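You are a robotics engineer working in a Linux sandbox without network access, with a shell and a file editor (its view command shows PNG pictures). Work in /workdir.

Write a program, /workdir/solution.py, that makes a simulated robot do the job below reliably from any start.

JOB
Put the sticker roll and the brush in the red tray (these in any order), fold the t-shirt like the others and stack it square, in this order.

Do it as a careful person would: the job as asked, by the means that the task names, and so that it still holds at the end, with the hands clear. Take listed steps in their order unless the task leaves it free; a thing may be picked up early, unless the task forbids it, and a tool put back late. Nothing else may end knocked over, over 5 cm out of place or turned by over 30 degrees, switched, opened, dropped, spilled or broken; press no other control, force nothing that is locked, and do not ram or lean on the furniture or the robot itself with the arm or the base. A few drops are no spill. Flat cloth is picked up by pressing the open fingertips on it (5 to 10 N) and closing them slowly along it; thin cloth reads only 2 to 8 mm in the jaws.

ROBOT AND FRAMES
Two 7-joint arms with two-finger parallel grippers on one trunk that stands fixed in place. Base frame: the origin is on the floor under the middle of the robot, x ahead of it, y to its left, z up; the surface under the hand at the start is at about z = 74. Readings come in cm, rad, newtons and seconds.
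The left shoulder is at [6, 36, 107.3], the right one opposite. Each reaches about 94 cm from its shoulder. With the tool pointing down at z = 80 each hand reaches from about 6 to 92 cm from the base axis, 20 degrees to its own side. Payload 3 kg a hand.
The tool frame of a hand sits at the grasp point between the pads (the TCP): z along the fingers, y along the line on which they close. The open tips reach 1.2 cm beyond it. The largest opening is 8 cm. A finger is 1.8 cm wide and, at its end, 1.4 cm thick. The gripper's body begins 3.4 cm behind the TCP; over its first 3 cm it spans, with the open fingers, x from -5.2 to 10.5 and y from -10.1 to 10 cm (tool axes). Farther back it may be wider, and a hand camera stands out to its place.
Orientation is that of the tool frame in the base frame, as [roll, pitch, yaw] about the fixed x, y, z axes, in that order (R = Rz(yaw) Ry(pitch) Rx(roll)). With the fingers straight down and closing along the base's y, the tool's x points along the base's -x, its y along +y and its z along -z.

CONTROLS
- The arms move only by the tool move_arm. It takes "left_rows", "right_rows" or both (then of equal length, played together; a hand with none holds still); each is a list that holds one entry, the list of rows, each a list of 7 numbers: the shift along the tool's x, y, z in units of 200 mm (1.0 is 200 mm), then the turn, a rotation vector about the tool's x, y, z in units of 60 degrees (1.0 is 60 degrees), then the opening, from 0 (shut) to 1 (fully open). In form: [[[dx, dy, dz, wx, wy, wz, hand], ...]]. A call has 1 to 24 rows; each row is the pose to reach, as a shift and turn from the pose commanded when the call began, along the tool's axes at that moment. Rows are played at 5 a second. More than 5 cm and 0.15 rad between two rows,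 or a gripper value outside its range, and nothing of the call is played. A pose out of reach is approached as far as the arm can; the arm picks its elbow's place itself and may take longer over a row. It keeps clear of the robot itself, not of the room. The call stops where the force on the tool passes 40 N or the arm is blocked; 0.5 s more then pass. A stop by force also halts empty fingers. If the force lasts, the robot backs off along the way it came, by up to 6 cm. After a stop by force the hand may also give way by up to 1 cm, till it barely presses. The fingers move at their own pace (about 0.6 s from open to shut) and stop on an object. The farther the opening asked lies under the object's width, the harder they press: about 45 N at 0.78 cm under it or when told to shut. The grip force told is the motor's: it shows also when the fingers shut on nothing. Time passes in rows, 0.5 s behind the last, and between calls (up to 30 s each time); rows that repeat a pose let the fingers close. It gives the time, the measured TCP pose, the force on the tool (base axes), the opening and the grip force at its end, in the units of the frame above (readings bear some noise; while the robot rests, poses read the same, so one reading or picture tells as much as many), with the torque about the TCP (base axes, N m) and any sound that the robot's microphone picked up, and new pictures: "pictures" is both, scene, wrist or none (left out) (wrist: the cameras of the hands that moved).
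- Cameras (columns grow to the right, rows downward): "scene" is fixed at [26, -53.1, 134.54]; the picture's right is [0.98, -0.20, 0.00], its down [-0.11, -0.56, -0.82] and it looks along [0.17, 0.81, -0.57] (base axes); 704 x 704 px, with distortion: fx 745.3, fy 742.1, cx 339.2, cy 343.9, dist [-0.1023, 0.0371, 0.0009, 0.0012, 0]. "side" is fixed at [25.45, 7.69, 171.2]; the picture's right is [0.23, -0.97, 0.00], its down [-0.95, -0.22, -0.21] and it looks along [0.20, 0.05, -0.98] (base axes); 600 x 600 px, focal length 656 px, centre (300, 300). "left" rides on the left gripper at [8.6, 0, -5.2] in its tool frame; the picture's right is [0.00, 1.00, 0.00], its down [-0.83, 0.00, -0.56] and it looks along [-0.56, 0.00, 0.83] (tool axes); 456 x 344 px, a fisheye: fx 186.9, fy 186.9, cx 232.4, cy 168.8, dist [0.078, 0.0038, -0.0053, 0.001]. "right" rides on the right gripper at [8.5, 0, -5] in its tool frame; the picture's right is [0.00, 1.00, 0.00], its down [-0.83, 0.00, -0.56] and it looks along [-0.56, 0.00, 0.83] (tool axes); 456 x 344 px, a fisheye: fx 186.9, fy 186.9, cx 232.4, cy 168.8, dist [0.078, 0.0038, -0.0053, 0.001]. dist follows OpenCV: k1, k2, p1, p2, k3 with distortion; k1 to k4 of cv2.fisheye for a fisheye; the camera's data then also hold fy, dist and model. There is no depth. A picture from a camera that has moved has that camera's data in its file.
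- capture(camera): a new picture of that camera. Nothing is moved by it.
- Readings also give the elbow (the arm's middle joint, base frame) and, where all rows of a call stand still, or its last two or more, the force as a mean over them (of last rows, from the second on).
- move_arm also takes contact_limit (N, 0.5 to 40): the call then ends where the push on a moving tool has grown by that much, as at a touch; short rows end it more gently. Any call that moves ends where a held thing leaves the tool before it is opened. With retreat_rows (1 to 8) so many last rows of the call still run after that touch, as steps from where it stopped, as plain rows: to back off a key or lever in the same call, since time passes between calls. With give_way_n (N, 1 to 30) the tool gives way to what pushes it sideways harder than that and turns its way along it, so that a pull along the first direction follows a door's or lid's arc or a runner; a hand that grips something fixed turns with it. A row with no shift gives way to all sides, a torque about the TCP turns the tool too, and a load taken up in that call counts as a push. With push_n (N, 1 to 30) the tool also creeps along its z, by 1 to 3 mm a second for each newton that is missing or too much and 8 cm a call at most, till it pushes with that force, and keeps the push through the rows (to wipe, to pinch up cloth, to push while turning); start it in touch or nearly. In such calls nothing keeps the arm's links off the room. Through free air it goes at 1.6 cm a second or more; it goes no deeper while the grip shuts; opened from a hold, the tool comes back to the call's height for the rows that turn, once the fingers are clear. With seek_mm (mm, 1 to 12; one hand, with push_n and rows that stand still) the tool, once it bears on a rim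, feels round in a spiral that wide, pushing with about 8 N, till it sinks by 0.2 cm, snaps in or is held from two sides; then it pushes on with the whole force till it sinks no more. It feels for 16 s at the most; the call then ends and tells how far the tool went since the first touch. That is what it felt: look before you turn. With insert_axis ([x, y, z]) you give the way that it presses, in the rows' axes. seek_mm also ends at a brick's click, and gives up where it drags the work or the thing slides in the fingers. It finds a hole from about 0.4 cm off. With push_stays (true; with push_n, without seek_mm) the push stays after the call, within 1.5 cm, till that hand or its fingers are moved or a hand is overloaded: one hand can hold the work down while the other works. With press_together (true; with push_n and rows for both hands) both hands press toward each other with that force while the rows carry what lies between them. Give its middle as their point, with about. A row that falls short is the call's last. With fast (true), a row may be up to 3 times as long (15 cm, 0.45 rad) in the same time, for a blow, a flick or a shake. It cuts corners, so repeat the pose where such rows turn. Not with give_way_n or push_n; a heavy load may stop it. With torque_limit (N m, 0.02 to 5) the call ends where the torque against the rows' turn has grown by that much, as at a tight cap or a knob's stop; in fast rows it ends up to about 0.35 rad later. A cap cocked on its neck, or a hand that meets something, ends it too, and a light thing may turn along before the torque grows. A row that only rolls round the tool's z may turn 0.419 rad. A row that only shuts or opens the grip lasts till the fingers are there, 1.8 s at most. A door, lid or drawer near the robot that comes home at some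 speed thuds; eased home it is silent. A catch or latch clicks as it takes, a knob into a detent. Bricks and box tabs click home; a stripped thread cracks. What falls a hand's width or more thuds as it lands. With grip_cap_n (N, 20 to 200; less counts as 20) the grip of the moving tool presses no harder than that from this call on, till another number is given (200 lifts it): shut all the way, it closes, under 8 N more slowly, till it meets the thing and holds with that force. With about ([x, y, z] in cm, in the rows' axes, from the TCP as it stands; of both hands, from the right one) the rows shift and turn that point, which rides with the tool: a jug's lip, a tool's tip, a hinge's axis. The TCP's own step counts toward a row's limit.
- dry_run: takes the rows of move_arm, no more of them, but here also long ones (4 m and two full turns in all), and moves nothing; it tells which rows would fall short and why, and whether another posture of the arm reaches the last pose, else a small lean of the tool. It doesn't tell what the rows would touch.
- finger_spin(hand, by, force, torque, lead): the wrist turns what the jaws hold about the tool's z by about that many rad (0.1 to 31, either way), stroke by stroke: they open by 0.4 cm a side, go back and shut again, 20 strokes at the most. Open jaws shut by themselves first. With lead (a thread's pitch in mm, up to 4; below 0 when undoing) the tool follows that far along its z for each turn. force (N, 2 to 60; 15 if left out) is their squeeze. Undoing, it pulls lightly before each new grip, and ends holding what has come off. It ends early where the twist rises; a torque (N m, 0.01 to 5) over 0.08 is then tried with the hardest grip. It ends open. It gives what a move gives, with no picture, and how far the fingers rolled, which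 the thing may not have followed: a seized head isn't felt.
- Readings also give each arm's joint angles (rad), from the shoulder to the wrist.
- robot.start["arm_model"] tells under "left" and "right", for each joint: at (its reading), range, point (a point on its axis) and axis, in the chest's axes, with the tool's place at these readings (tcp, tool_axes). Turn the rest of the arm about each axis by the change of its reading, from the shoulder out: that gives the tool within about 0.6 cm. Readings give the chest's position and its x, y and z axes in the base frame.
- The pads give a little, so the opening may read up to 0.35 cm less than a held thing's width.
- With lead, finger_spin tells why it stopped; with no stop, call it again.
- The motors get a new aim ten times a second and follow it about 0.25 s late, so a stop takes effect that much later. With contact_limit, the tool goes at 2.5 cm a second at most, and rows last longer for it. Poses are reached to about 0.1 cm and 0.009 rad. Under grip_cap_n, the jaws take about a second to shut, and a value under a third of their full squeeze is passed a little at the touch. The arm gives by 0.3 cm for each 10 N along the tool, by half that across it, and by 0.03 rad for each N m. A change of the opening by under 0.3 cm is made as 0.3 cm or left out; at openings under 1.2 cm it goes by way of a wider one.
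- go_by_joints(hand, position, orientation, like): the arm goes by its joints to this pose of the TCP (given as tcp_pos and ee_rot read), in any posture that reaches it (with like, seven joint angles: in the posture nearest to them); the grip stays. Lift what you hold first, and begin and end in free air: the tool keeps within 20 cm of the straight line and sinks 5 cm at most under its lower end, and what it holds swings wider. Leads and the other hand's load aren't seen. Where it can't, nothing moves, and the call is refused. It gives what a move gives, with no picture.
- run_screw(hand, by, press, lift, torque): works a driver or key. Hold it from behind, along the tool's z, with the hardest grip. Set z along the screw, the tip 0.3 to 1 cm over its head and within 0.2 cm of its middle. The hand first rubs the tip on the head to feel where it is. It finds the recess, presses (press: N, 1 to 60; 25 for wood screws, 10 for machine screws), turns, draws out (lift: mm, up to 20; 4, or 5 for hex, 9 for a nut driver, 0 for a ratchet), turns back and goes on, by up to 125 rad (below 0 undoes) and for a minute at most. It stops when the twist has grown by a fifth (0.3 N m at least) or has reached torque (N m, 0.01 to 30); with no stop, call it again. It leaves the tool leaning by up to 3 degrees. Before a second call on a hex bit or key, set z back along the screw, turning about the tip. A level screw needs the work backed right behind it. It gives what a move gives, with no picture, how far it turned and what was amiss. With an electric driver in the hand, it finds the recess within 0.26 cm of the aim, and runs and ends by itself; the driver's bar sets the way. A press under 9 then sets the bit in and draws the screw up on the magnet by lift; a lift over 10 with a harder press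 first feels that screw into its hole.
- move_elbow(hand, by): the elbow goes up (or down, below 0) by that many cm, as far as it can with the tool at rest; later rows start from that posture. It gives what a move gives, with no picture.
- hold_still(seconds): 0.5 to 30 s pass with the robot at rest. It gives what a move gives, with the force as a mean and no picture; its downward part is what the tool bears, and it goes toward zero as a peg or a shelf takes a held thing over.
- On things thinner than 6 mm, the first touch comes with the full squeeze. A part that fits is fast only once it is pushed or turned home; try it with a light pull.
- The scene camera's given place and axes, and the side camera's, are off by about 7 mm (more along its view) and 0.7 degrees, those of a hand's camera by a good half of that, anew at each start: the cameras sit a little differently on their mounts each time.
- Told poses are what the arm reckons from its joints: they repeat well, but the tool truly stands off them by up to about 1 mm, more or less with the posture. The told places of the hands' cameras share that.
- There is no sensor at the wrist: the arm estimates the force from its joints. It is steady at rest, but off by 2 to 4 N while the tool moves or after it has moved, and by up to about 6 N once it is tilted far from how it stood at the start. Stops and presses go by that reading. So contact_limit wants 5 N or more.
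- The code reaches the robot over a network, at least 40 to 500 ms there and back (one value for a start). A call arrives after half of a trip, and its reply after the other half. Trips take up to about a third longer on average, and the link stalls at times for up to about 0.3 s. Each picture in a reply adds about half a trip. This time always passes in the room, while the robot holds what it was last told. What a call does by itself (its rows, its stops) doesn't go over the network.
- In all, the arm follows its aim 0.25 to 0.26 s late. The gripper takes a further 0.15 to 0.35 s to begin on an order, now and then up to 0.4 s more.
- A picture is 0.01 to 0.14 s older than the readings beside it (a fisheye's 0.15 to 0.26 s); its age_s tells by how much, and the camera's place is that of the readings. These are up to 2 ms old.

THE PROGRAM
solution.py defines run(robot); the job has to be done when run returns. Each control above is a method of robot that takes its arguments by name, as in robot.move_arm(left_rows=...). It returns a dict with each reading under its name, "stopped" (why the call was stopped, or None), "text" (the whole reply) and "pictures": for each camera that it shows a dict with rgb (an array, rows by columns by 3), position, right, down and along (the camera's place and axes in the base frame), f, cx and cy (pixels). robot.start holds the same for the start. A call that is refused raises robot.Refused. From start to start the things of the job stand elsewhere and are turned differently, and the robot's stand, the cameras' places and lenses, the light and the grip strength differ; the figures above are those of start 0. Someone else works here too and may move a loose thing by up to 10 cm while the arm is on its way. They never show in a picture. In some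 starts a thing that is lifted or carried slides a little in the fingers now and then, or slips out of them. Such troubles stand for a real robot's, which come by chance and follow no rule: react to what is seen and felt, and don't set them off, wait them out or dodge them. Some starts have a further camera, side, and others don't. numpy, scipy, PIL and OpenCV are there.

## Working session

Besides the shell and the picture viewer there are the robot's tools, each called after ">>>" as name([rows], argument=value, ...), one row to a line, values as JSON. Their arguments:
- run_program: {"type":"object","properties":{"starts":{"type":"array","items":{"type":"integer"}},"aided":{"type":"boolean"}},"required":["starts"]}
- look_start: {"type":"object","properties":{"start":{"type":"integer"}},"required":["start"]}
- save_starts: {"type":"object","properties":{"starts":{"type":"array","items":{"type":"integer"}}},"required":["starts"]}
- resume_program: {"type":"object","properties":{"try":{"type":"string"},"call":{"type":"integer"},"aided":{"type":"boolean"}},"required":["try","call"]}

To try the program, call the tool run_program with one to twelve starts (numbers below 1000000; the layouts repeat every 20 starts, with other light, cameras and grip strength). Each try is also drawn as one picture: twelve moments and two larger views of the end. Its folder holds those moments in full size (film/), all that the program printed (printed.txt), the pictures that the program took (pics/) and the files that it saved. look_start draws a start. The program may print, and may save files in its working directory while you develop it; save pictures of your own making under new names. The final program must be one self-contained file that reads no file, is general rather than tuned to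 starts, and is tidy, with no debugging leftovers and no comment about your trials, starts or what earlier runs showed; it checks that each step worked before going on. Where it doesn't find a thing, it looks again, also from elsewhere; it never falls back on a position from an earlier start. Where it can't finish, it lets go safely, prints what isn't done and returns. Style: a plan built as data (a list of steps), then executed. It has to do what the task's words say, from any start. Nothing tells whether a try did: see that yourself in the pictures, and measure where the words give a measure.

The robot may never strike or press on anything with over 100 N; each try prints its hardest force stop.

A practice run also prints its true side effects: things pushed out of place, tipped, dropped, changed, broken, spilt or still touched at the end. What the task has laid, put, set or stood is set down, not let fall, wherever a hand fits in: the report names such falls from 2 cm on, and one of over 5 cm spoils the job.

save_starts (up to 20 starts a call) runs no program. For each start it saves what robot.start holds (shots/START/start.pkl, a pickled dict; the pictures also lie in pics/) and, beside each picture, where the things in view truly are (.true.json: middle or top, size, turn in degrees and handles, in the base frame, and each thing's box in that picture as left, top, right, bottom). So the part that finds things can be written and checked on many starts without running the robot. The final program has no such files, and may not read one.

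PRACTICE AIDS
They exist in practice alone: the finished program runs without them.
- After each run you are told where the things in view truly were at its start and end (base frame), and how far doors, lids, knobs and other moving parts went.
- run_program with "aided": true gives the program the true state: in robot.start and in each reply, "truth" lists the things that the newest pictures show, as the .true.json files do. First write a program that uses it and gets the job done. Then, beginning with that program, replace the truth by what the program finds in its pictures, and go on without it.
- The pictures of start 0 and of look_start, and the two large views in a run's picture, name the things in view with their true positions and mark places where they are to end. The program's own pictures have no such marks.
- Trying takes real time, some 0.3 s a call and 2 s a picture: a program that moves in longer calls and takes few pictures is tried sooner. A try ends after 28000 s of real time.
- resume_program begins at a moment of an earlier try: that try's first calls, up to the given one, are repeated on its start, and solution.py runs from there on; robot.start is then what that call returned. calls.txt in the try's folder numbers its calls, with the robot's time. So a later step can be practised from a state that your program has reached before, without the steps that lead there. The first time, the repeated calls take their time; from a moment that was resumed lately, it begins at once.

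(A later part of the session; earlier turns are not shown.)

```bash
cd /workdir; cat src/e_tray.py src/g_plan.py; cat dev/var.py dev/hook.py dev/sigs.py
```

```text
# ---------------------------------------------------------------- the survey

class Job:
    """What has been found out so far."""

    def __init__(self, robot):
        self.arms = Arms(robot)
        self.places = {}          # where the tray and the small things were last seen
        self.obstacles = None
        self.front = None         # what shows nearer to the robot than this is the floor
        self.shirt = None         # the frame of the shirt as it lies now
        self.flat_width = None    # the width of its body before folding
        self.pile = None


def survey(job):
    """Look over the table with both hands, which also tells how their cameras are mounted."""
    arms, pictures = job.arms, {hand: [] for hand in HANDS}
    arms.mount = {hand: np.zeros(6) for hand in HANDS}
    for lookouts in SURVEY:
        arms.travel({hand: eye_at(hand, *lookouts[hand]) for hand in HANDS})
        for hand in HANDS:
            pictures[hand].append(arms.picture(hand))
    for hand in HANDS:
        arms.mount[hand] = mount_error(pictures[hand])
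        pictures[hand] = [remounted(picture, arms.mount[hand]) for picture in pictures[hand]]
    view = TopView(pictures["right"][-1], CLOTH)
    outlines = view.outlines(view.teal(), 1000)
    if not outlines:
        raise Failed("no shirt lies spread on the table")
    job.shirt = cloth_frame(outlines[0], 0)
    job.flat_width = job.shirt.size[1]
    job.front = job.shirt.origin[0] - 3
    for picture in reversed(pictures["left"]):
        note_things(job, picture)
    obstacles = find_obstacles(pictures["left"])
    job.obstacles = obstacles[obstacles[:, 0] > job.front + 6]
    job.pile = next(filter(None, (find_pile(picture, middle(outlines[0])) for picture in pictures["right"])), None)
    arms.travel({"right": PARK["right"]})


# ---------------------------------------------------------------- the tray

FINDERS = {"tray": find_tray, "brush": find_brush, "roll": find_roll}
SIZES = {"tray": (17.0, 12.0), "brush": (8.5, 3.4), "roll": (5.2, 5.2)}
GRASP = TABLE + 0.8       # height of the fingertips on a thing that stands on the table
FLOOR = 0.4               # the tray's floor lies this far over the table
CARRY = 4.4               # a thing is carried just over the tray's rim
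HAND_SHAPE = np.vstack([grid(np.linspace(-3.3, 3.3, 3), np.linspace(-10.1, 10.1, 11)),
                        grid(np.linspace(-12.0, 5.2, 9), np.linspace(-3.5, 3.5, 3))])


def see_thing(job, name, picture):
    places = (place for place in FINDERS[name](picture) if place.origin[0] > job.front)
    return next((Frame(place.origin, place.angle, SIZES[name]) for place in places), None)


def note_things(job, picture):
    """Return the names of the things in view. Keep the places of those seen from above, new or moved."""
    found = {name: place for name in FINDERS for place in [see_thing(job, name, picture)] if place}
    for name, place in found.items():
        moved = name not in job.places or distance(place.origin, job.places[name].origin) > 1.8
        if moved or distance(place.origin, picture["position"]) < 10:
            job.places[name] = place
    return set(found)


def locate(job, name):
    """Find a thing and measure it from straight above."""
    arms, lookouts = job.arms, [(job.shirt.world(beside), z, yaw) for beside, z, yaw in SEARCH]
    known = name in job.places
    for _ in range(len(lookouts) + 4):
        if known:
            expected = job.places[name].origin
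            known = name in note_things(job, arms.look("left", expected, 102))
            if known and distance(job.places[name].origin, expected) < 3.0:
                return job.places[name]
        elif lookouts:
            known = name in note_things(job, arms.look("left", *lookouts.pop(0)))
    raise Failed(f"the {name} is not to be seen")


def gap_to(job, name, points):
    """How far the points keep from a thing, which may be round."""
    place = job.places[name]
    if name == "roll":
        return np.linalg.norm(points - place.origin, axis=1).min() - place.size[0] / 2
    return place.outside(points).min()


def contour(name, place):
    if name == "roll":
        return place.origin + unit(np.arange(0, 360, 20)) * place.size[0] / 2
    return place.world(grid(np.linspace(-0.5, 0.5, 7), (-0.5, 0.5)) * place.size)


def fingers(jaws, opening):
    """The corners of both fingers, up to the height of the things on the table."""
    inner, outer = opening / 2, opening / 2 + 2.1
    return jaws.world(grid((-0.9, 0.9), (-outer, -inner, inner, outer)))


def in_tray(job, name):
    return job.places["tray"].outside(contour(name, job.places[name])).max() < -0.2


def plan_grasp(job, name, opening):
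    """Where the jaws go: across the thing and near its middle, with room for the fingers and the hand."""
    place = job.places[name]
    if name == "roll":
        options = [(place.origin, yaw, 0.0) for yaw in range(-130, 51, 10)]
    else:
        options = [(place.world([slide, 0]), nearest(place.angle + way, WRIST["left"]) + twist,
                    0.3 * abs(slide) + 0.05 * abs(twist))
                   for way in (0, 180) for slide in (0, -1.2, 1.2, -2.4, 2.4) for twist in (0, -7, 7, -14, 14)]
    tall = cKDTree(job.obstacles) if len(job.obstacles) else None

    def cost(option):
        jaws = Frame(*option[:2])
        tips = fingers(jaws, opening)
        gaps = [gap_to(job, other, tips) for other in job.places if other not in (name, "tray")]
        gaps.append(abs(job.places["tray"].outside(tips)).min())
        room = tall.query(jaws.world(HAND_SHAPE))[0].min() if tall else np.inf
        wrist = abs(jaws.angle + 40)
        return option[2] + 2 * max(0, 1.2 - min(gaps)) + 2 * max(0, 2.5 - room) + 0.002 * wrist + max(0, wrist - 125)

    return Frame(*min(options, key=cost)[:2])


def plan_slot(job, name, jaws):
    """Where the jaws set the thing down: at one end of the tray, leaving the other end to the other thing."""
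    tray, held = job.places["tray"], job.places[name]
    others = [other for other in job.places if other not in (name, "tray") and in_tray(job, other)]
    offset = [jaws.local(held.origin)[0], 0]
    turns = range(0, 360, 15) if name == "roll" else (90, 270)
    shifts = np.linspace(-4, 4, 17) if others else (-3.1, 3.1)
    options = [Frame(tray.world([u, 0]), nearest(tray.angle + angle, WRIST["left"]), held.size)
               for u in shifts for angle in turns]

    def grip(slot):
        return Frame(slot.world(np.negative(offset)), slot.angle)

    def cost(slot):
        points = np.vstack([contour(name, slot), fingers(grip(slot), held.size[1] + 1.0)])
        gap = min([-0.6 - tray.outside(points).max()] + [gap_to(job, other, points) for other in others])
        near = max(0, NEAR - distance(slot.origin, SHOULDER["left"]))
        return -min(gap, 1.2) + 0.02 * near + 0.001 * abs(slot.angle - jaws.angle) + max(0, abs(slot.angle + 40) - 110)

    return grip(min(options, key=cost))


def jaws_at(jaws, z, opening=None):
    return tips_at("left", jaws.origin, z, tool(jaws.angle), opening)


def holds(job, name):
    return abs(job.arms.width("left") - SIZES[name][1]) < 0.9


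def pick_up(job, name):
    """Grasp the thing, following it if it is moved meanwhile. Returns the jaws' frame, or None at a miss."""
    arms, opening = job.arms, min(OPEN, SIZES[name][1] + 3.0)
    for attempt in range(4):
        place, jaws = job.places[name], plan_grasp(job, name, opening)
        (arms.travel if attempt == 0 else arms.reach)({"left": jaws_at(jaws, TABLE + 9, opening)})
        seen = see_thing(job, name, arms.picture("left"))
        if seen is None:
            return None
        if distance(seen.origin, place.origin) < 0.9 and abs(nearest(seen.angle - place.angle, 0, 180)) < 12:
            break
        job.places[name] = seen
    else:
        return None
    height = GRASP + FLOOR * (job.places["tray"].outside(place.origin) < 0)
    arms.reach({"left": jaws_at(jaws, TABLE + 4.2)})
    if arms.move({"left": jaws_at(jaws, height)}, step=0.4, contact_limit=7):
        return None
    arms.move({"left": [Pose(opening=width) for width in np.linspace(opening, SIZES[name][1] - 0.6, 6)]
               + [Pose(opening=0.0)] * 3})
    return jaws if holds(job, name) else None


def set_down(job, name, jaws, floor):
    """Lower the thing till it stands, and let go. Returns False, still holding it, if it meets something higher."""
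    arms = job.arms
    down = [jaws_at(jaws, GRASP + floor + over) for over in (*np.arange(3.6, 0.8, -0.4), *np.arange(0.8, -0.5, -0.2))]
    arms.move({"left": down}, contact_limit=6)
    if holds(job, name) and arms.tips("left")[2] > GRASP + floor + 1.7:
        arms.move({"left": jaws_at(jaws, GRASP + CARRY)})
        return False
    arms.move({"left": [arms.shifted("left", 0.1 * UP)] + [Pose(opening=SIZES[name][1] + 1.1)] * 5})
    arms.move({"left": jaws_at(jaws, TABLE + 7)}, step=2.0)
    return True


def put_in_tray(job, name):
    arms = job.arms
    for _ in range(6):
        locate(job, "tray")
        locate(job, name)
        if in_tray(job, name):
            return
        jaws = pick_up(job, name)
        if jaws is None:
            arms.move({"left": [Pose(opening=OPEN)] * 4})
            continue
        slot = plan_slot(job, name, jaws)
        try:
            arms.reach({"left": [jaws_at(jaws, GRASP + CARRY), jaws_at(slot, GRASP + CARRY)]}, step=2.5)
        except Failed:
            if holds(job, name):
                raise
        if holds(job, name) and not set_down(job, name, slot, FLOOR):
            arms.reach({"left": jaws_at(jaws, GRASP + CARRY)}, step=2.5)
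            if not set_down(job, name, jaws, 0.0):
                raise Failed(f"there is no room to set the {name} down")
        job.places[name] = Frame(arms.tips("left")[:2], 0, SIZES[name])
    raise Failed(f"the {name} does not stay in the tray")


# ---------------------------------------------------------------- the plan

# Places and turns from which the hand cameras look: (x, y), z and yaw.
SURVEY = [{"left": ((58, 20), 120, 0), "right": ((52, -48), 118, 0)},
          {"left": ((44, 12), 108, -100), "right": ((46, -36), 112, 120)},
          {"left": ((40, 20), 104, 0), "right": ((57, -20), 120, 0)}]
# The same for a search beside the shirt, the places being in the shirt's frame.
SEARCH = [((22, 40), 114, 0), ((16, 48), 106, -60), ((34, 34), 108, 0), ((30, 50), 108, 0), ((14, 22), 108, 0)]
PARK = {"left": tips_at("left", (50, 21), TABLE + 23, tool(-30), OPEN),
        "right": tips_at("right", (46, -38), TABLE + 26, tool(0), OPEN)}


def clear_hands(job):
    job.arms.travel(PARK)


def give_up(arms):
    """Lower whatever the hands hold till it rests, let go and lift the hands."""
    for hand in HANDS:
        try:
            if arms.opening[hand] == 0 and arms.width(hand) > HELD:
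                tips = arms.tips(hand)
                arms.move({hand: arms.shifted(hand, UP * min(0, GRASP - tips[2]))}, step=0.5, contact_limit=6)
                arms.move({hand: [Pose(opening=min(OPEN, arms.width(hand) + 2))] * 5})
            arms.move({hand: arms.shifted(hand, UP * max(0, CLEAR - arms.tips(hand)[2]))})
        except (Failed, arms.robot.Refused) as trouble:
            print(f"The {hand} hand could not be freed: {trouble}")


Step = namedtuple("Step", "name action arguments")
PLAN = [
    Step("look over the table", survey, ()),
    Step("put the brush in the tray", put_in_tray, ("brush",)),
    Step("put the sticker roll in the tray", put_in_tray, ("roll",)),
    Step("fold the left side in", fold_side, (LEFT,)),
    Step("fold the right side in", fold_side, (RIGHT,)),
    Step("bring the hem within reach", bring_within_reach, ()),
    Step("fold the shirt in half", fold_in_half, ()),
    Step("turn it face up", turn_over, ()),
    Step("slide it up to the pile", line_up, ()),
    Step("stack the shirt", stack, ()),
    Step("square it on the pile", square_up, ()),
    Step("clear the hands", clear_hands, ()),
]


def run(robot):
    job = Job(robot)
    for index, step in enumerate(PLAN):
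        for _ in range(2):
            try:
                step.action(job, *step.arguments)
                break
            except (Failed, robot.Refused) as trouble:
                print(f"Could not {step.name}: {trouble}")
                give_up(job.arms)
        else:
            print("Not done: " + "; ".join(rest.name for rest in PLAN[index:]))
            return
    print("Done")
VAR = {0: dict(FLIP="roll2", ROUTE="far"), 1: dict(FLIP="roll2", ROUTE="side", STROKE=0.3),
       17: dict(FLIP="roll2", ROUTE="far", ROLL=10, BACK=-8, STROKE=-0.2, LIFT=9), 9: dict(FLIP="roll2", ROUTE="side", ROLL=16, DEPTH=2.6),
       2: dict(FLIP="roll1", ROUTE="far", STROKE=0.3, SLANT=0), 3: dict(FLIP="roll1", ROUTE="side", SLANT=0, LIFT=9),
       12: dict(FLIP="roll1", ROUTE="far", ROLL=10, DEPTH=2.6, STROKE=-0.2, LIFT=13), 7: dict(FLIP="roll1", ROUTE="side", ROLL=10, SWEEP=3.5, STROKE=-0.2, LIFT=13),
       10: dict(FLIP="open2", ROUTE="far", SWEEP=3.5), 5: dict(FLIP="open2", ROUTE="side", SLANT=25),
       13: dict(FLIP="open2", ROUTE="far", DEPTH=2.2, LIFT=8), 6: dict(FLIP="open2", ROUTE="side", STROKE=0.6, LIFT=8)}

# ---- development hooks
import pickle, inspect
_log = []
_picture, _play, _count = Arms.picture, Arms.play, [0]
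def _pic(self, hand):
    reply = self.robot.capture(camera=hand); p = remounted(reply["pictures"][hand], self.mount[hand]); names = [f.function for f in inspect.stack()[1:8]]
    tag = next((n for n in names if n not in ("look", "see_cloth", "see_shirt", "see_folded", "<listcomp>")), "x")
    p["truth"] = reply.get("truth")
    _count[0] += 1; pickle.dump(p, open("p%02d_%s.pkl" % (_count[0], tag), "wb")); return p
def _pl(self, poses, **options):
    r = _play(self, poses, **options)
    miss = max(np.linalg.norm(self.pose(h).position - w[-1].position) for h, w in poses.items())
    if (r and "contact_limit" not in options) or (miss > 1.0 and not r and "push_n" not in options):
        print("SHORT", self.reading["time_s"], r, inspect.stack()[2].function, [(h[0], self.pose(h).position.round().tolist(), w[-1].position.round().tolist()) for h, w in poses.items()])
    _log.append((inspect.stack()[2].function, {k: v for k, v in self.reading.items() if k not in ("pictures", "text")})); pickle.dump(_log, open("log.pickle", "wb"))
    if "contact_limit" in options and r: print("touch %.1f" % self.tips(list(poses)[0])[2], end="; ")
    return r
Arms.picture, Arms.play = _pic, _pl
_elbow = Arms.raise_elbow
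def _el(self, hand):
    e = self.reading[hand + "_elbow"]; _elbow(self, hand)
    if e != self.reading[hand + "_elbow"]: _log.append(("elbow " + hand, {k: v for k, v in self.reading.items() if k != "pictures"}))
Arms.raise_elbow = _el
def _survey(job):
    survey(job); globals().update(VAR.get(which(job), {})); print("layout", which(job), VAR.get(which(job), {}))
PLAN[0] = PLAN[0]._replace(action=_survey)

def side_view(job):
    arms, pile = job.arms, job.pile
    rotation = tool(pile.angle - 90, -35) if pile.angle > 0 else tool(-88, -35)
    arms.travel({"right": Pose(np.array([*pile.world([2, 28]), 88]) - rotation @ CAMERA, rotation, OPEN)})
    arms.picture("right")
PLAN.insert(-1, Step("side view", side_view, ()))
LAYOUTS = np.array([[29.9, -8.0, 52.0, 18.7, 54.4, 41.2], [34.9, -23.0, 58.7, 4.5, 59.5, 21.5], [34.9, -23.0, 59.9, 9.0, 64.0, 18.9], [34.9, -18.0, 58.1, 14.9, 74.8, 15.4], [34.9, -23.0, 56.6, 7.9, 59.9, 25.4], [29.9, -23.0, 65.5, 8.5, 53.2, 7.6], [29.9, -8.0, 53.6, 15.4, 62.7, 35.1], [29.9, -13.0, 60.5, 18.6, 65.0, 30.4], [34.9, -18.0, 64.2, 17.0, 65.8, 30.6], [24.9, -18.0, 36.0, 33.6, 55.9, 21.9], [34.9, -8.0, 42.2, 23.0, 63.7, 34.6], [24.9, -13.0, 51.6, 15.4, 48.0, 24.9], [24.9, -23.0, 51.1, 10.7, 46.0, 20.5], [24.9, -13.0, 49.3, 17.8, 49.6, 35.6], [24.9, -23.0, 62.6, 15.5, 52.8, 9.6], [24.9, -18.0, 51.8, 13.8, 49.1, 23.6], [34.9, -23.0, 55.2, 2.1, 64.2, 23.7], [34.9, -13.0, 60.1, 15.4, 62.5, 25.3], [34.9, -23.0, 58.7, 12.9, 56.7, 21.5], [24.9, -13.0, 49.4, 16.4, 60.6, 23.5]])
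def which(job):
    p = [job.places[n].origin if n in job.places else [np.nan] * 2 for n in ("roll", "brush")]
    return int(np.nansum((LAYOUTS - np.r_[job.shirt.origin, p[0], p[1]]) ** 2 * [5, 5, 1, 1, 1, 1], axis=1).argmin())
```

```bash
cd /workdir; cat src/f_cloth.py
```

```text
# ---------------------------------------------------------------- the shirt

Pinch = namedtuple("Pinch", "edge outward rotation opening depth")   # the inner finger lands `depth` inside the edge
HELD = 0.06           # jaws that read less than this hold no cloth
SPREAD = 0.5          # each hand pulls an edge taut by this much
LAYER = 0.28          # thickness of the flat shirt
FLIP, ROUTE, PUSH = "roll2", "far", 5
ROLL, BACK = 13.0, -6.0
LIFT = 11.0           # how high the folded shirt's leading edge is held
STUB = 2.1            # a pinched edge falls this far beyond the fingers
STROKE, SLANT, SWEEP, DEPTH = 0.0, 15, 5.0, 3.3


def tilted(rotation, outward, angle):
    """The hand tilted so that its outer finger is the lower one."""
    return turn(np.cross(UP, level(outward)), angle) @ rotation


def pinch(arms, pinches, thickness=0.3, push=7):
    """Press the open fingers on the cloth and close them along it, the inner finger staying where it is."""
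    for attempt in range(3):
        def over(hand, height):
            edge, outward, rotation, opening, depth = pinches[hand]
            return tips_at(hand, edge - outward * (depth - opening / 2), height, rotation, opening)

        floor = TABLE + thickness
        if attempt == 0:
            arms.travel({hand: over(hand, floor + 5) for hand in pinches})
        arms.reach({hand: [over(hand, floor + height) for height in (2.5, 1.6, 0.7, 0.3)] for hand in pinches})
        arms.play({hand: [arms.pose(hand)] * 5 for hand in pinches}, push_n=push)
        count = int(np.ceil(4 + 1.1 * max(grip.opening for grip in pinches.values())))
        closing = {}
        for hand, grip in pinches.items():
            position, rotation, opening = arms.pose(hand)
            closing[hand] = [Pose(position - level(grip.outward) * opening / 2 * min(1, k / count), rotation,
                                  opening * max(0, 1 - (k + 1) / count)) for k in range(count + 2)]
        arms.play(closing, push_n=push)
        pinches = {hand: grip._replace(opening=grip.opening + 1, depth=grip.depth + 1)
                   for hand, grip in pinches.items() if arms.width(hand) < HELD}
        if not pinches:
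            return
        arms.move({hand: arms.shifted(hand, 2.5 * UP) for hand in pinches})
    raise Failed("the cloth slides out of the fingers")


def carry_cloth(arms, ways, step=3.0):
    arms.move(ways, step)
    if min(arms.width(hand) for hand in ways) < HELD:
        raise Failed("the cloth has slipped out of the fingers")


def let_go(arms, strokes, opening):
    """Open the hands and stroke the pinched edges flat with the trailing fingers, each along its way at its height."""
    arms.move({hand: Pose(opening=opening) for hand in strokes})
    ways = {}
    for hand, (way, z) in strokes.items():
        rotation = tilted(tool(yaw_of(hand, arms.pose(hand).rotation)), -way, SLANT)
        z += STROKE + np.sin(np.radians(SLANT)) * (opening / 2 + 1.0)
        ways[hand] = [tips_at(hand, arms.tips(hand)[:2] + way * length, z + height, rotation)
                      for length, height in ((-0.6, 0), (-0.6, 0), (SWEEP, 0), (SWEEP + 1, 2), (SWEEP + 1, 8))]
    arms.move(ways, step=1.8)


def see_cloth(job, near, height, z=CLOTH):
    """The cloth's outline, seen from above with the other hand out of the way, or else from higher up."""
    for shift, rise in (((0, 0), 0), ((-6, -8), 6), ((-6, 8), 6)):
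        picture = job.arms.look("right", near + shift, height + rise, left=PARK["left"])
        outline = find_cloth(picture, near, z)
        if outline is not None:
            return outline
    raise Failed("the shirt is not to be seen")


def see_shirt(job):
    outline = see_cloth(job, job.shirt.world([job.shirt.size[0] / 2, 0]), 118)
    job.shirt = cloth_frame(outline, job.shirt.angle)
    return outline


def fold_side(job, side):
    """Fold one side in, with its sleeve, so that the two folds leave the pile's width. The left side comes first."""
    arms, outline = job.arms, see_shirt(job)
    body, half = job.shirt, job.shirt.size[1] / 2
    cuff = find_cuff(outline, body, side)
    if cuff is None:
        raise Failed("the sleeve is not to be seen")
    wanted = np.clip(job.pile.size[1] + 1.0 if job.pile else 0, 0.56 * job.flat_width, 0.58 * job.flat_width)
    line = wanted / 2 + 0.4 if side == LEFT else wanted + 0.3 - half
    short = -14 - body.origin[1]    # both hands need the shirt in front of the robot
    drag = np.clip(short, 4, 12) if side == LEFT and short > 0.5 else 0.0
    bed = 0.0 if side == LEFT else 0.9

    along = heading(cuff[1] - cuff[0])
    grips = {"left": (np.array([2.6, half]), 0.0, 0.0),
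             "right": (cuff[0] + (0.6 if side == LEFT else 0.7) * (cuff[1] - cuff[0]), along, bed)}

    def place(u, v):
        return body.world([u, side * v])

    def outward(angle):
        return unit(body.angle + side * (angle + 90))

    pinch(arms, {hand: Pinch(place(*edge), outward(slant), tool(body.angle + side * slant), DEPTH - 0.3, DEPTH)
                 for hand, (edge, slant, _) in grips.items()})
    ways = {}
    for hand, (_, slant, under) in grips.items():
        u, v = body.local(arms.tips(hand)) * [1, side]
        path = [(v + k * (drag - 1), min(3.6, 7 * k), 0) for k in (0.25, 0.5, 0.75, 1.0) if drag]
        for angle in range(60 if drag else 15, 181, 15):
            across, up = (v - line) * unit(angle)
            path.append((drag + line + across, 0.85 * up + (1.4 + under) * angle / 180, angle / 180))
        ways[hand] = [tips_at(hand, place(u, at), CLOTH + height, tool(body.angle + side * slant * (1 - 2 * done)))
                      for at, height, done in path]
    carry_cloth(arms, ways)
    let_go(arms, {hand: (-outward(-slant), TABLE + (4.3 if under else 3) * LAYER)
                  for hand, (_, slant, under) in grips.items()}, 3.2)
    job.shirt = Frame(place(0, drag), body.angle, body.size)


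def far_end(picture, strip):
    """How far along the strip its cloth still lies on the table."""
    view = TopView(picture, CLOTH, 60)
    u, v = strip.local(view.xy[opened(view.teal())]).T
    lying = (abs(v) < 8) & (u < strip.size[0] + 2)
    if lying.sum() < 500:
        raise Failed("the shirt's other end is not to be seen")
    return u[lying].max()


def slide(arms, frames, top, opening, push=5):
    """Press the right hand's open fingers on cloth and take it along through the frames."""
    twist = nearest(0, WRIST["right"] - (frames[0].angle + frames[-1].angle) / 2, 180)

    def pose(frame, z):
        return tips_at("right", frame.origin, z, tool(frame.angle + twist), opening)

    arms.travel({"right": pose(frames[0], top + 3)})
    arms.reach({"right": pose(frames[0], top + 0.3)}, step=1.0)
    arms.play({"right": [arms.pose("right")] * 8}, push_n=push)
    z = arms.tips("right")[2]
    way = [pose(Frame(a.origin + share * (b.origin - a.origin), a.angle + share * (b.angle - a.angle)), z)
           for a, b in zip(frames, frames[1:]) for share in np.linspace(0, 1, 9)[1:]]
    arms.move({"right": way + way[-1:]}, step=2.0, push_n=push)
    arms.move({"right": arms.shifted("right", 6 * UP)})


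def bring_within_reach(job):
    """Slide the strip away by its collar if its hem lies too near to the right arm."""
    see_shirt(job)
    strip = job.shirt
    length, width = strip.size
    if not 0.48 < width / job.flat_width < 0.68:
        raise Failed(f"the sides are not folded in: the shirt is {width:.0f} cm wide")
    reach = [distance(strip.world([2 + by, 2.4 - width / 2]), SHOULDER["right"]) for by in range(13)]
    if reach[0] < NEAR - 2.5:
        by = np.interp(NEAR + 0.5, reach, range(13))
        slide(job.arms, [Frame(strip.world([length - 3.4 + u, 0]), strip.angle) for u in (0, by)], CLOTH, 4.0)
        see_shirt(job)


class BothHands:
    """Two hands side by side at the corners of a piece of cloth, closing along its length."""

    def __init__(self, arms, cloth):
        self.arms, self.cloth = arms, cloth

    def poses(self, u, z, apart=0.0, opening=None):
        across = self.cloth.size[1] / 2 - 2.4 + apart
        return {hand: tips_at(hand, self.cloth.world([u, side * across]), z, tool(self.cloth.angle - side * 90), opening)
                for hand, side in zip(HANDS, (LEFT, RIGHT))}

    def pinch(self, opening, depth, thickness, tilt=0.0, at=0.0):
        """Take the near edge, at u = 0. The hands turn while they are still well apart."""
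        cloth, outward = self.cloth, self.cloth.axes[0] * (1 if at else -1)
        self.arms.travel(self.poses(max(6, at - 6), CLEAR + 4, 11, opening))
        pinch(self.arms, {hand: Pinch(cloth.world([at, side * (cloth.size[1] / 2 - 2.4)]), outward,
                                      tilted(tool(cloth.angle - side * 90), outward, tilt), opening, depth)
                          for hand, side in zip(HANDS, (LEFT, RIGHT))}, thickness)

    def carry(self, path):
        """Take the edge through (u, height) points, holding it taut."""
        poses = [self.poses(u, TABLE + height, SPREAD * min(1, height / 8 + (k > 0))) for k, (u, height) in enumerate(path)]
        carry_cloth(self.arms, {hand: [pose[hand] for pose in poses] for hand in HANDS})

    def let_go(self, opening, z, way=1):
        let_go(self.arms, {hand: (way * self.cloth.axes[0], z) for hand in HANDS}, opening)
        self.arms.move(self.poses(self.cloth.local(self.arms.tips("right"))[0], CLEAR + 2, 11))


def fold_in_half(job):
    """Lift the hem, which draws the collar nearer, see where the collar lies and lay the hem on it."""
    strip, hands = job.shirt, BothHands(job.arms, job.shirt)
    length, width = strip.size
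    hands.pinch(3.2, 3.6, 0.7)
    hands.carry([(3.2, 3.3), (0, 27.6), (0, 27.6)])
    end = far_end(job.arms.picture("right"), strip)
    fold, radius = end - length / 2, length / 2 - 3.2
    hands.carry([(fold - 4, 0.95 * radius)]
                + [(fold + radius * ahead, 2.0 * angle / 90 + 0.9 * radius * up ** 1.3)
                   for angle in (15, 30, 45, 60, 70, 80, 86, 90) for up, ahead in [abs(unit(angle))]])
    hands.let_go(3.6, TABLE + 5.4 * LAYER)
    job.shirt = Frame(strip.world([fold, 0]), strip.angle, (length / 2, width))


def centre(cloth):
    return Frame(cloth.world([cloth.size[0] / 2, 0]), cloth.angle, cloth.size)


def see_folded(job):
    job.shirt = cloth_frame(see_cloth(job, centre(job.shirt).origin, 110, TABLE + 1.0), job.shirt.angle)
    print("folded", job.shirt.origin.round(1), round(job.shirt.angle, 1), job.shirt.size.round(1))
    return job.shirt


def turn_over(job):
    """Take the folded shirt by its fold and roll it over, away from the robot: it lands face up."""
    arms, folded = job.arms, see_folded(job)
    length = folded.size[0]
    hands = BothHands(arms, folded)
    end = BACK + 2 * length - ROLL + 1
    path = [(3.0, 3.0), (BACK + 2, 0.75 * ROLL), (BACK, ROLL), (end - 0.9 * ROLL - 2, ROLL), (end, 1.9)]
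    if FLIP == "open2":
        hands.pinch(5.0, 4.0, 0.9, tilt=5, at=length - 0.8)
        path = [(length - 4.5, 3), (length - 2, 12), (length, 20), (13, 20), (2, 8), (-4, 1.9)]
        hands.carry(path)
        hands.let_go(4.0, TABLE + 5.4 * LAYER, -1)
        end = length - 4 - 3 - STUB
    elif FLIP == "roll2":
        hands.pinch(4.5, 3.6, 0.9, tilt=5)
        hands.carry(path)
        hands.let_go(4.0, TABLE + 5.4 * LAYER)
    else:
        rotation = tool(folded.angle + 90)
        pinch(arms, {"right": Pinch(folded.origin, -folded.axes[0], tilted(rotation, -folded.axes[0], 5), 4.5, 3.4)}, 0.9, 8)
        carry_cloth(arms, {"right": [tips_at("right", folded.world([u, 0]), TABLE + height, rotation) for u, height in path]})
        let_go(arms, {"right": (folded.axes[0], TABLE + 5 * LAYER)}, 4.5)
    job.shirt = Frame(folded.world([end + STUB, 0]), folded.angle + 180, folded.size)


def see_pile(job):
    """Measure the pile from straight above."""
    lookouts = [(46, -50), (46, -64), (60, -56)]
    for _ in range(len(lookouts) + 2):
        if job.pile is None and not lookouts:
            break
        above = job.pile.origin if job.pile else lookouts.pop(0)
        job.pile = find_pile(job.arms.look("right", above, 110, left=PARK["left"]), centre(job.shirt).origin)
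        if job.pile and distance(job.pile.origin, above) < 3:
            return job.pile
    raise Failed("the pile is not to be seen")


def line_up(job):
    """Turn and slide the folded shirt on the table till it lies in line with the pile, its fold toward it."""
    arms, pile = job.arms, see_pile(job)
    print("pile", pile.origin.round(1), round(pile.angle, 1), pile.size.round(1))
    for attempt in range(3):
        folded = see_folded(job)
        length, width = folded.size
        press = length / 2 - 3 if ROUTE == "far" else length / 2
        if ROUTE == "far":
            goal = Frame(pile.world([pile.size[0] / 2 + 4.5, 0]), pile.angle, folded.size)
        else:
            goal = Frame(pile.world([-length / 2, pile.size[1] / 2 + 5 + width / 2]), pile.angle, folded.size)
        start, end = Frame(folded.world([press, 0]), nearest(folded.angle, pile.angle)), Frame(goal.world([press, 0]), goal.angle)
        if attempt == 2 or (distance(start.origin, end.origin) < 1.5 and abs(start.angle - end.angle) < 4):
            return
        frames = [start, end]
        if attempt == 0:
            turned = Frame(start.origin - [4, 0], end.angle)
            frames = [start, turned, Frame(end.world([0, 23]), end.angle), end] if ROUTE == "far" else [start, turned, end]
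        slide(arms, frames, TABLE + 1.3, OPEN)
        job.shirt = goal


def stack(job):
    """Take the folded shirt by its fold and draw it straight onto the pile."""
    arms, pile, folded = job.arms, job.pile, centre(job.shirt)
    length, width = folded.size
    edge, inward, yaw = ((np.array([-length / 2, 0]), np.array([1, 0]), 90) if ROUTE == "far"
                         else (np.array([0.5, -width / 2]), np.array([0, 1]), 0))
    outward = -inward @ folded.axes
    pinch(arms, {"right": Pinch(folded.world(edge), outward, tilted(tool(folded.angle + yaw), outward, 2), 4.5, 3.4)},
          thickness=0.9, push=8)
    run = distance(arms.tips("right"), pile.world(edge + STUB * inward))
    path = ((run - 0.5, TABLE + 4), (run - 2, TABLE + 1 + 0.75 * LIFT), (run - 5, TABLE + 1 + LIFT),
            ((TABLE + LIFT - PILE - 0.8) / 0.9, TABLE + 1 + LIFT), (0, PILE + 1.8))
    carry_cloth(arms, {"right": [tips_at("right", pile.world(edge + (STUB + left) * inward), z, tool(pile.angle + yaw))
                                 for left, z in path]})
    let_go(arms, {"right": (-inward @ pile.axes, PILE + 5 * LAYER)}, 4.5)


def see_stack(job):
    pile = job.pile
    picture = job.arms.look("right", pile.origin, 108, left=PARK["left"])
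    outline = find_cloth(picture, pile.origin, PILE + 1.2)
    chest = find_print(picture, outline, PILE + 1.2)
    points = pile.local(outline)
    over, under = points.max(0) - pile.size / 2, -points.min(0) - pile.size / 2
    skew = nearest(chest.angle - pile.angle, 0)
    print("over", over.round(1), under.round(1), "print", pile.local(chest.origin).round(1), round(skew, 1))
    return np.array([(over - under)[0] / 2, pile.local(chest.world([5.5, 0]))[1]]), skew


def square_up(job):
    pile = job.pile
    for _ in range(1):
        offset, skew = see_stack(job)
        if abs(skew) < 2 and abs(offset).max() < 0.6:
            return
        slide(job.arms, [Frame(pile.world(offset), pile.angle + skew), pile], PILE + 1.2, OPEN, PUSH)
    see_stack(job)
```

```bash
cd /workdir; cat dev/show.py dev/view.py dev/log.py; ls runs | tail -15; ls runs/013_start82; python3 dev/show.py 013:82,97,81,80 1 300 bring_within_reach#0:29,turn_over#-1:17,line_up#-1:17,see_stack#-1:18,side_view:raw
```

```text
import sys; sys.path.insert(0,'/workdir/dev')
from view import *
# show.py batch[:starts] per_row h pat[#k][:r|:raw],... 
spec, per, h, pats = sys.argv[1], int(sys.argv[2]), int(sys.argv[3]), sys.argv[4].split(',')
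runs=[]
for part in spec.split('+'):
    b,_,ss=part.partition(':')
    rs=sorted(glob.glob('/workdir/runs/'+b+'_*'), key=lambda r:int(r.split('start')[1].split('_')[0]))
    runs+=[r for r in rs if not ss or r.split('start')[1] in ss.split(',')]
ims=[];names=[]
for run in runs:
    s=run.split('start')[1]; row=[]
    for n in pats:
        n,_,o=n.partition(':'); n,_,k=n.partition('#')
        fs=sorted(glob.glob(run+'/p*_'+n+'.pkl'), key=lambda f:int(os.path.basename(f)[1:].split('_')[0]))
        try: f=fs[int(k or -1)]
        except IndexError: row.append((None,'')); continue
        c=load(f); p=np.array(c['position']); z=79 if n in('square_up','see_pile','see_stack') else 74.8
        if o=='raw': im=np.clip(255*(c['rgb']/255.)**.75,0,255).astype('u1')[:,56:400]
        else:
            r=float(o or 18); im=ortho(c,(p[0]-r,p[0]+r,p[1]-r,p[1]+r),z=z,ppc=max(6,h/2/r))
        row.append((im,s+' '+os.path.basename(f)[:-4]))
    if all(i is None for i,_ in row): continue
    for im,n in row: ims.append(np.zeros((h,h,3),'u1') if im is None else im); names.append(n)
sheet(ims,'/workdir/v/a.jpg',per*len(pats),h,names)
import sys, pickle, json, glob, os, numpy as np, cv2
sys.path.insert(0, '/workdir/dev')
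from base import project
def load(f):
    if f.endswith('.pkl'): return pickle.load(open(f, 'rb'))
    c = json.load(open(f[:-4] + '.json')); c['rgb'] = cv2.imread(f)[..., ::-1].copy(); return c
def ortho(cam, box, z=74.3, ppc=10, grid=True):
    x0, x1, y0, y1 = box
    X, Y = np.meshgrid(np.arange(x1, x0, -1 / ppc), np.arange(y1, y0, -1 / ppc), indexing='ij')
    u, v, ok = project(cam, np.stack([X, Y, np.full_like(X, z)], -1))
    im = cv2.remap(np.ascontiguousarray(cam['rgb']), u.astype('f4'), v.astype('f4'), cv2.INTER_CUBIC); im[~ok] = 0
    im = np.clip(255 * (im / 255.) ** 0.75, 0, 255).astype('u1')
    if grid:
        for x in range(int(np.ceil(x0 / 5) * 5), int(x1) + 1, 5):
            for y in range(int(np.ceil(y0 / 5) * 5), int(y1) + 1, 5):
                cv2.drawMarker(im, (int(round((y1 - y) * ppc)), int(round((x1 - x) * ppc))), (255, 0, 255), cv2.MARKER_CROSS, 5 if (x % 10 or y % 10) else 9)
            if x % 10 == 0: cv2.putText(im, str(x), (2, int((x1 - x) * ppc) + 4), 0, .4, (255, 255, 0))
        for y in range(int(np.ceil(y0 / 10) * 10), int(y1) + 1, 10): cv2.putText(im, str(y), (int((y1 - y) * ppc) - 10, 12), 0, .4, (255, 255, 0))
    return im
def sheet(ims, out, cols=3, h=None, names=None):
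    if h: ims = [cv2.resize(i, (int(i.shape[1] * h / i.shape[0]), h), interpolation=cv2.INTER_AREA if i.shape[0] > h else cv2.INTER_CUBIC) for i in ims]
    H = max(i.shape[0] for i in ims); W = max(i.shape[1] for i in ims); rows = -(-len(ims) // cols)
    M = np.zeros((rows * H, min(cols, len(ims)) * W, 3), 'u1')
    for k, i in enumerate(ims):
        i = np.ascontiguousarray(i)
        if names: cv2.putText(i, names[k], (25, i.shape[0] - 8), 0, .5, (255, 60, 60), 2)
        M[k // cols * H:k // cols * H + i.shape[0], k % cols * W:k % cols * W + i.shape[1]] = i
    cv2.imwrite(out, M[..., ::-1], [cv2.IMWRITE_JPEG_QUALITY, 88])
def last(): return sorted(glob.glob('/workdir/runs/*'))[-1]
if __name__ == '__main__':
    # view.py [run] cols h : all pkl of a run; names with _o are drawn from above
    run = last() if sys.argv[1] == '-' else glob.glob('/workdir/runs/' + sys.argv[1] + '*')[0]
    box = eval(sys.argv[2]); cols = int(sys.argv[3]); h = int(sys.argv[4]); pat = sys.argv[5] if len(sys.argv) > 5 else '*'
    fs = sorted(glob.glob(run + '/' + pat + '.pkl'))
    ims = [ortho(load(f), box) if '_o' in os.path.basename(f) else np.clip(255 * (load(f)['rgb'] / 255.) ** .75, 0, 255).astype('u1') for f in fs]
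    sheet(ims, '/workdir/v/a.jpg', cols, h, [os.path.basename(f)[:-4] for f in fs])
import sys,pickle,glob,numpy as np
run,hands,t0,t1=sys.argv[1],sys.argv[2],float(sys.argv[3]),float(sys.argv[4])
for n,r in pickle.load(open('/workdir/runs/%s/log.pickle'%run,'rb')):
    if t0<=r['time_s']<=t1:
        o='%-11s %5.1f'%(n,r['time_s'])
        for h in [h for h in ('left','right') if h[0] in hands]:
            o+=' | %s y%d w%.1f F%s e%s'%(np.round(r[h+'_tcp_pos'],1).tolist(),np.degrees(r[h+'_ee_rot'][2])%360-180,r[h+'_gripper_width'],np.round(r[h+'_contact_force']).astype(int).tolist(),np.round(r[h+'_elbow']).astype(int).tolist())
            if 'j' in hands: o+=str(np.round(r[h+'_joint angles'],1).tolist())
        print(o.replace(', ',','),(r['stopped'] or '')[11:60])
012_start73
012_start74
012_start77
013_start80
013_start81
013_start82
013_start83
013_start85
013_start86
013_start87
013_start89
013_start90
013_start92
013_start93
013_start97
calls.txt
film
film.png
log.pickle
p01_survey.pkl
p02_survey.pkl
p03_survey.pkl
p04_survey.pkl
p05_survey.pkl
p06_survey.pkl
p07_locate.pkl
p08_locate.pkl
p09_pick_up.pkl
p10_locate.pkl
p11_locate.pkl
p12_locate.pkl
p13_locate.pkl
p14_pick_up.pkl
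p15_locate.pkl
p16_locate.pkl
p17_fold_side.pkl
p18_fold_side.pkl
p19_bring_within_reach.pkl
p20_fold_in_half.pkl
p21_turn_over.pkl
p22_see_pile.pkl
p23_line_up.pkl
p24_line_up.pkl
p25_see_stack.pkl
p26_see_stack.pkl
p27_side_view.pkl
pics
printed.txt
solution.py
```

View /workdir/v/a.jpg

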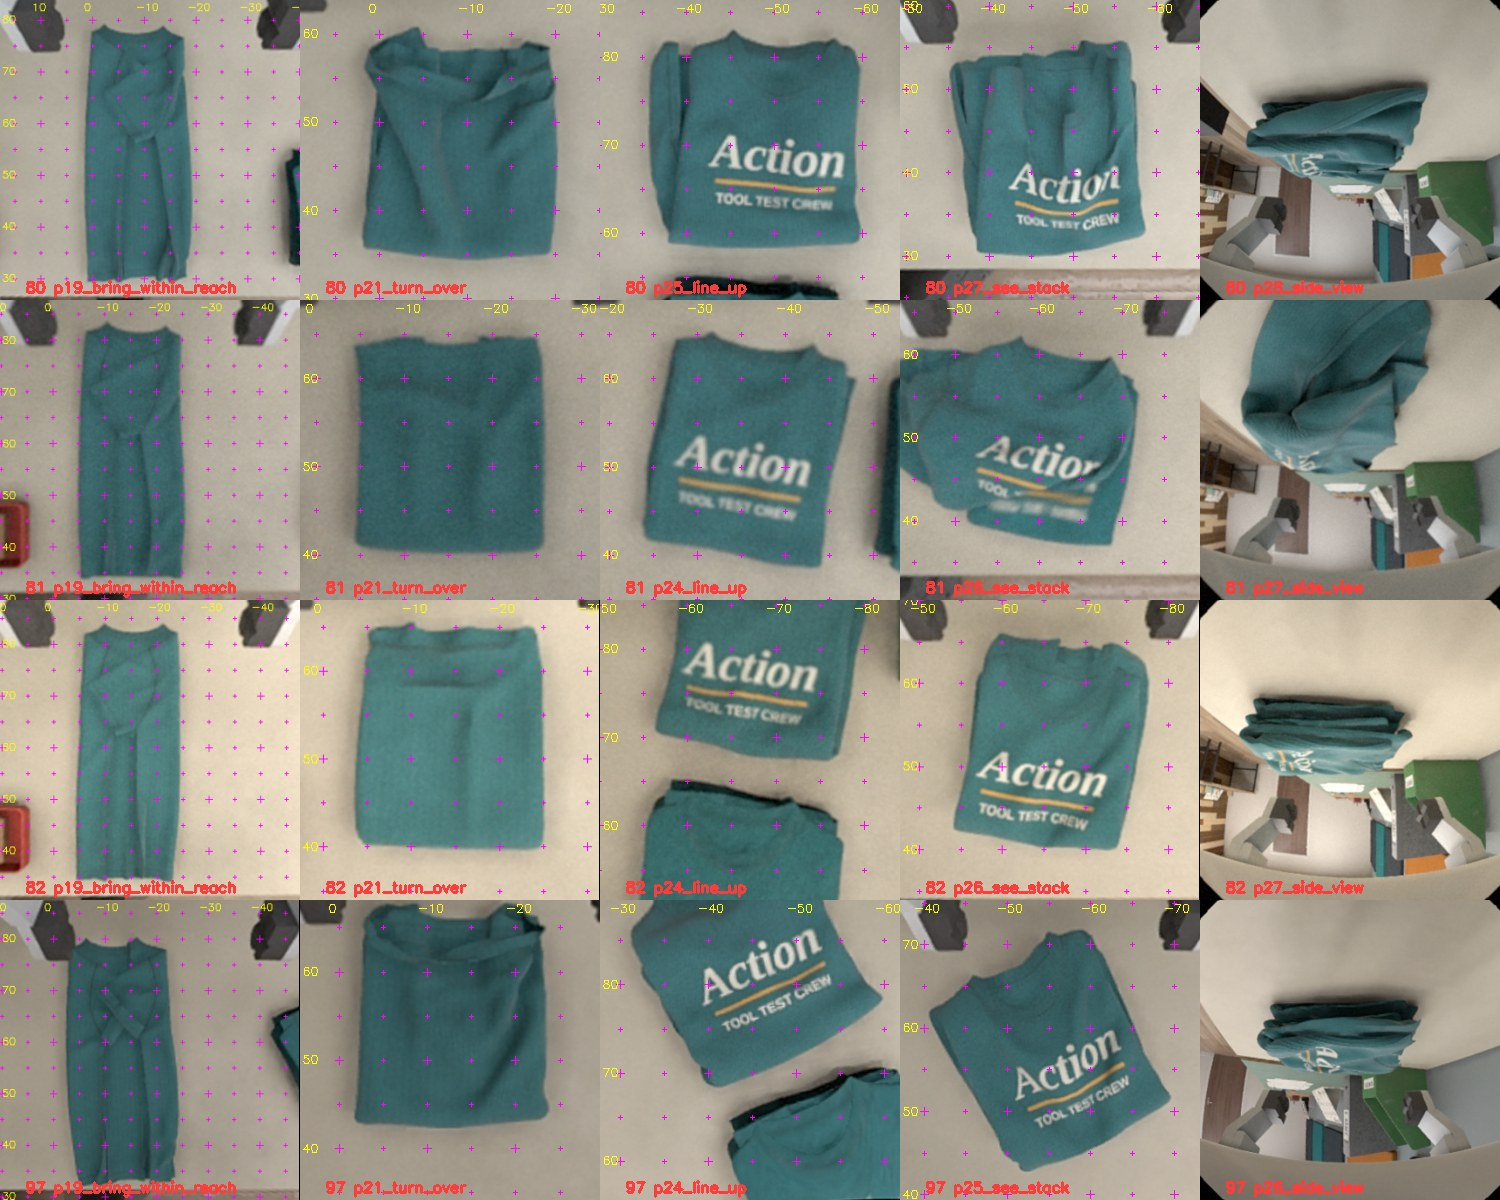

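```bash
cd /workdir; for s in 80 82 97 92 93; do echo == $s; cat runs/013_start$s/printed.txt | cut -c1-260; done; python3 dev/log.py 013_start93 lr 95 135 | cut -c1-220; cat dev/dbg.py
```

```text
== 80
layout 0 {'FLIP': 'roll2', 'ROUTE': 'far'}
touch 75.2; touch 75.1; folded [34.8 -9. ] -2.5 [25.6 21.2]
pile [ 42.6 -47.9] -0.0 [23.  20.8]
folded [ 74.6 -10.7] 175.3 [24.4 22.3]
SHORT 223.1 None travel [('r', [75.0, -48.0, 100.0], [76.0, -48.0, 102.0]), ('l', [50.0, 21.0, 98.0], [50.0, 21.0, 98.0])]
folded [ 58.4 -48.5] 6.2 [24.4 22.6]
SHORT 235.8 None travel [('r', [75.0, -48.0, 100.0], [76.0, -48.0, 102.0]), ('l', [50.0, 21.0, 98.0], [50.0, 21.0, 98.0])]
folded [ 58.5 -48.1] 1.9 [24.5 22.7]
over [1.9 2.1] [1.1 0.2] print [-6.8 -1.7] 10.9
over [1.5 2.2] [1.  0.1] print [-6.8 -1.1] 2.3
Done
== 82
layout 2 {'FLIP': 'roll1', 'ROUTE': 'far', 'STROKE': 0.3, 'SLANT': 0}
touch 75.2; touch 75.1; folded [ 40.  -14.1] -1.6 [25.3 21.2]
pile [ 51.8 -65.7] -6.7 [23.2 20.8]
folded [ 76.1 -15.2] 173.8 [22.8 20. ]
SHORT 217.5 None travel [('r', [73.0, -65.0, 100.0], [73.0, -64.0, 102.0]), ('l', [50.0, 21.0, 98.0], [50.0, 21.0, 98.0])]
folded [ 68.5 -66.8] -9.8 [22.2 20.6]
over [2.4 0.2] [-0.2  0.2] print [-5.6  1.2] -0.6
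over [2.2 0.1] [-0.   0.6] print [-6.1  1. ] -1.9
Done
== 97
layout 17 {'FLIP': 'roll2', 'ROUTE': 'far', 'ROLL': 10, 'BACK': -8, 'STROKE': -0.2, 'LIFT': 9}
touch 75.2; touch 75.2; folded [ 42.7 -12.7] -0.6 [25. 21.]
pile [ 57.2 -55.8] 24.1 [23.3 20.9]
folded [ 83.1 -13.5] 179.9 [24.7 20.9]
SHORT 237.4 None travel [('r', [79.0, -44.0, 97.0], [79.0, -43.0, 102.0]), ('l', [50.0, 21.0, 98.0], [50.0, 21.0, 98.0])]
folded [ 72.1 -49.9] 27.9 [24.2 21.2]
over [1.7 1.7] [ 0.7 -0.2] print [-5.1 -0.6] 1.9
Done
== 92
layout 12 {'FLIP': 'roll1', 'ROUTE': 'far', 'ROLL': 10, 'DEPTH': 2.6, 'STROKE': -0.2, 'LIFT': 13}
touch 75.2; touch 75.3; SHORT 119.0 None reach [('l', [26.0, -33.0, 78.0], [26.0, -33.0, 76.0]), ('r', [59.0, -41.0, 77.0], [59.0, -41.0, 76.0])]
Could not fold the right side in: the left hand does not reach [ 26. -33.  76.]
SHORT 133.8 None reach [('l', [26.0, -33.0, 77.0], [26.0, -33.0, 76.0]), ('r', [59.0, -41.0, 77.0], [59.0, -41.0, 76.0])]
Could not fold the right side in: the left hand does not reach [ 26. -33.  76.]
Not done: fold the right side in; bring the hem within reach; fold the shirt in half; turn it face up; slide it up to the pile; stack the shirt; square it on the pile; side view; clear the hands
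== 93
layout 13 {'FLIP': 'open2', 'ROUTE': 'far', 'DEPTH': 2.2, 'LIFT': 8}
touch 75.2; touch 75.5; Could not fold the left side in: the cloth has slipped out of the fingers
SHORT 198.9 None travel [('r', [54.0, -9.0, 96.0], [55.0, -17.0, 110.0]), ('l', [33.0, -9.0, 93.0], [50.0, 21.0, 98.0])]
SHORT 204.0 None travel [('l', [34.0, -8.0, 93.0], [38.0, 6.0, 95.0]), ('r', [53.0, -11.0, 96.0], [40.0, -32.0, 95.0])]
SHORT 207.2 None travel [('l', [34.0, -8.0, 93.0], [35.0, -6.0, 81.0]), ('r', [53.0, -11.0, 96.0], [36.0, -21.0, 81.0])]
SHORT 209.4 None reach [('l', [34.0, -8.0, 91.0], [35.0, -6.0, 76.0]), ('r', [53.0, -12.0, 96.0], [36.0, -21.0, 76.0])]
Could not fold the shirt in half: the left hand does not reach [35. -6. 76.]
SHORT 212.7 None travel [('l', [34.0, -8.0, 91.0], [38.0, 6.0, 95.0]), ('r', [52.0, -12.0, 96.0], [40.0, -32.0, 95.0])]
SHORT 215.0 stopped in row 2 (left hand): the arm was blocked (arm near the other arm); the commanded pose is now the measured one travel [('l', [34.0, -8.0, 91.0], [35.0, -6.0, 81.0]), ('r', [52.0, -12.0, 96.0], [36.0, -21.0, 81.0])]
Could not fold the shirt in half: the arm was stopped (stopped in row 2 (left hand): the arm was blocked (arm near the other arm); the commanded pose is now the measured one)
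Not done: fold the shirt in half; turn it face up; slide it up to the pile; stack the shirt; square it on the pile; side view; clear the hands
reach        95.9 | [33.2,25.2,80.4] y-59 w5.0 F[0,0,1] e[14,33,139] | [45.9,-38.0,101.2] y0 w8.0 F[2,-1,-1] e[2,-38,140] 
set_down     99.2 | [33.2,25.2,76.7] y-59 w5.0 F[-1,1,1] e[19,29,137] | [45.9,-38.0,101.2] y0 w8.0 F[1,0,0] e[2,-38,140] row 12 (left hand): the force on the tool changed
set_down    101.4 | [33.2,25.2,76.8] y-59 w6.3 F[-1,1,1] e[19,30,137] | [45.9,-38.0,101.2] y0 w8.0 F[1,0,0] e[2,-38,140] 
set_down    102.8 | [33.1,25.3,82.2] y-59 w6.3 F[1,0,1] e[12,34,139] | [45.9,-38.0,101.2] y0 w8.0 F[2,0,0] e[2,-38,140] 
travel      106.2 | [42.6,20.8,93.5] y0 w8.0 F[1,2,2] e[14,33,139] | [45.9,-38.0,101.2] y0 w8.0 F[2,-1,1] e[2,-38,140] 
travel      108.6 | [43.7,23.2,93.5] y0 w8.0 F[1,1,1] e[15,33,139] | [45.9,-38.0,101.2] y0 w8.0 F[3,-1,0] e[2,-38,140] 
travel      112.2 | [49.9,21.0,98.2] y-29 w8.0 F[0,1,1] e[10,35,140] | [54.9,-13.0,109.5] y0 w8.0 F[4,1,-1] e[21,-30,136] 
travel      116.2 | [27.5,4.2,80.4] y0 w1.9 F[-1,1,0] e[15,26,137] | [59.5,11.6,80.4] y30 w1.9 F[2,0,-1] e[29,-18,121] 
reach       117.8 | [27.6,4.0,75.8] y0 w1.9 F[-1,-1,0] e[18,22,134] | [59.5,11.7,75.8] y30 w1.9 F[2,-1,0] e[30,-17,119] 
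fold_side   119.7 | [27.6,4.0,75.5] y0 w1.9 F[-1,1,7] e[18,21,134] | [59.6,11.8,75.5] y30 w1.9 F[1,-3,6] e[30,-17,118] 
fold_side   122.7 | [27.5,3.0,75.5] y0 w0.2 F[1,2,6] e[18,21,134] | [60.1,11.1,75.5] y30 w0.1 F[1,2,8] e[30,-17,118] 
carry_cloth 127.8 | [27.6,-6.9,76.7] y0 w0.0 F[0,1,1] e[18,18,132] | [60.0,-15.4,76.5] y-31 w0.1 F[2,0,-2] e[29,-26,128] 
give_up     129.5 | [27.5,-6.9,91.2] y0 w0.0 F[-1,1,0] e[11,27,138] | [60.0,-15.4,76.5] y-31 w0.1 F[2,-1,-2] e[29,-26,128] 
give_up     131.1 | [27.5,-6.9,91.2] y0 w0.0 F[-1,0,1] e[11,27,138] | [60.0,-15.4,91.3] y-31 w0.1 F[2,-1,-1] e[22,-29,135] 
travel      134.3 | [50.0,21.0,98.3] y-30 w8.0 F[0,1,1] e[10,35,140] | [54.9,-13.0,109.5] y0 w8.0 F[3,1,0] e[21,-30,136] 
import sys,glob; sys.path.insert(0,'/workdir/dev')
from view import *
exec(''.join(open(f).read() for f in sorted(glob.glob('/workdir/src/[abc]_*.py'))))
def pk(run,k): return load(glob.glob('/workdir/runs/%s/p%02d_*.pkl'%(run,k))[0])
def desc(o): return None if o is None else (o.origin.round(1).tolist(), round(o.angle), o.size.round(1).tolist())
```

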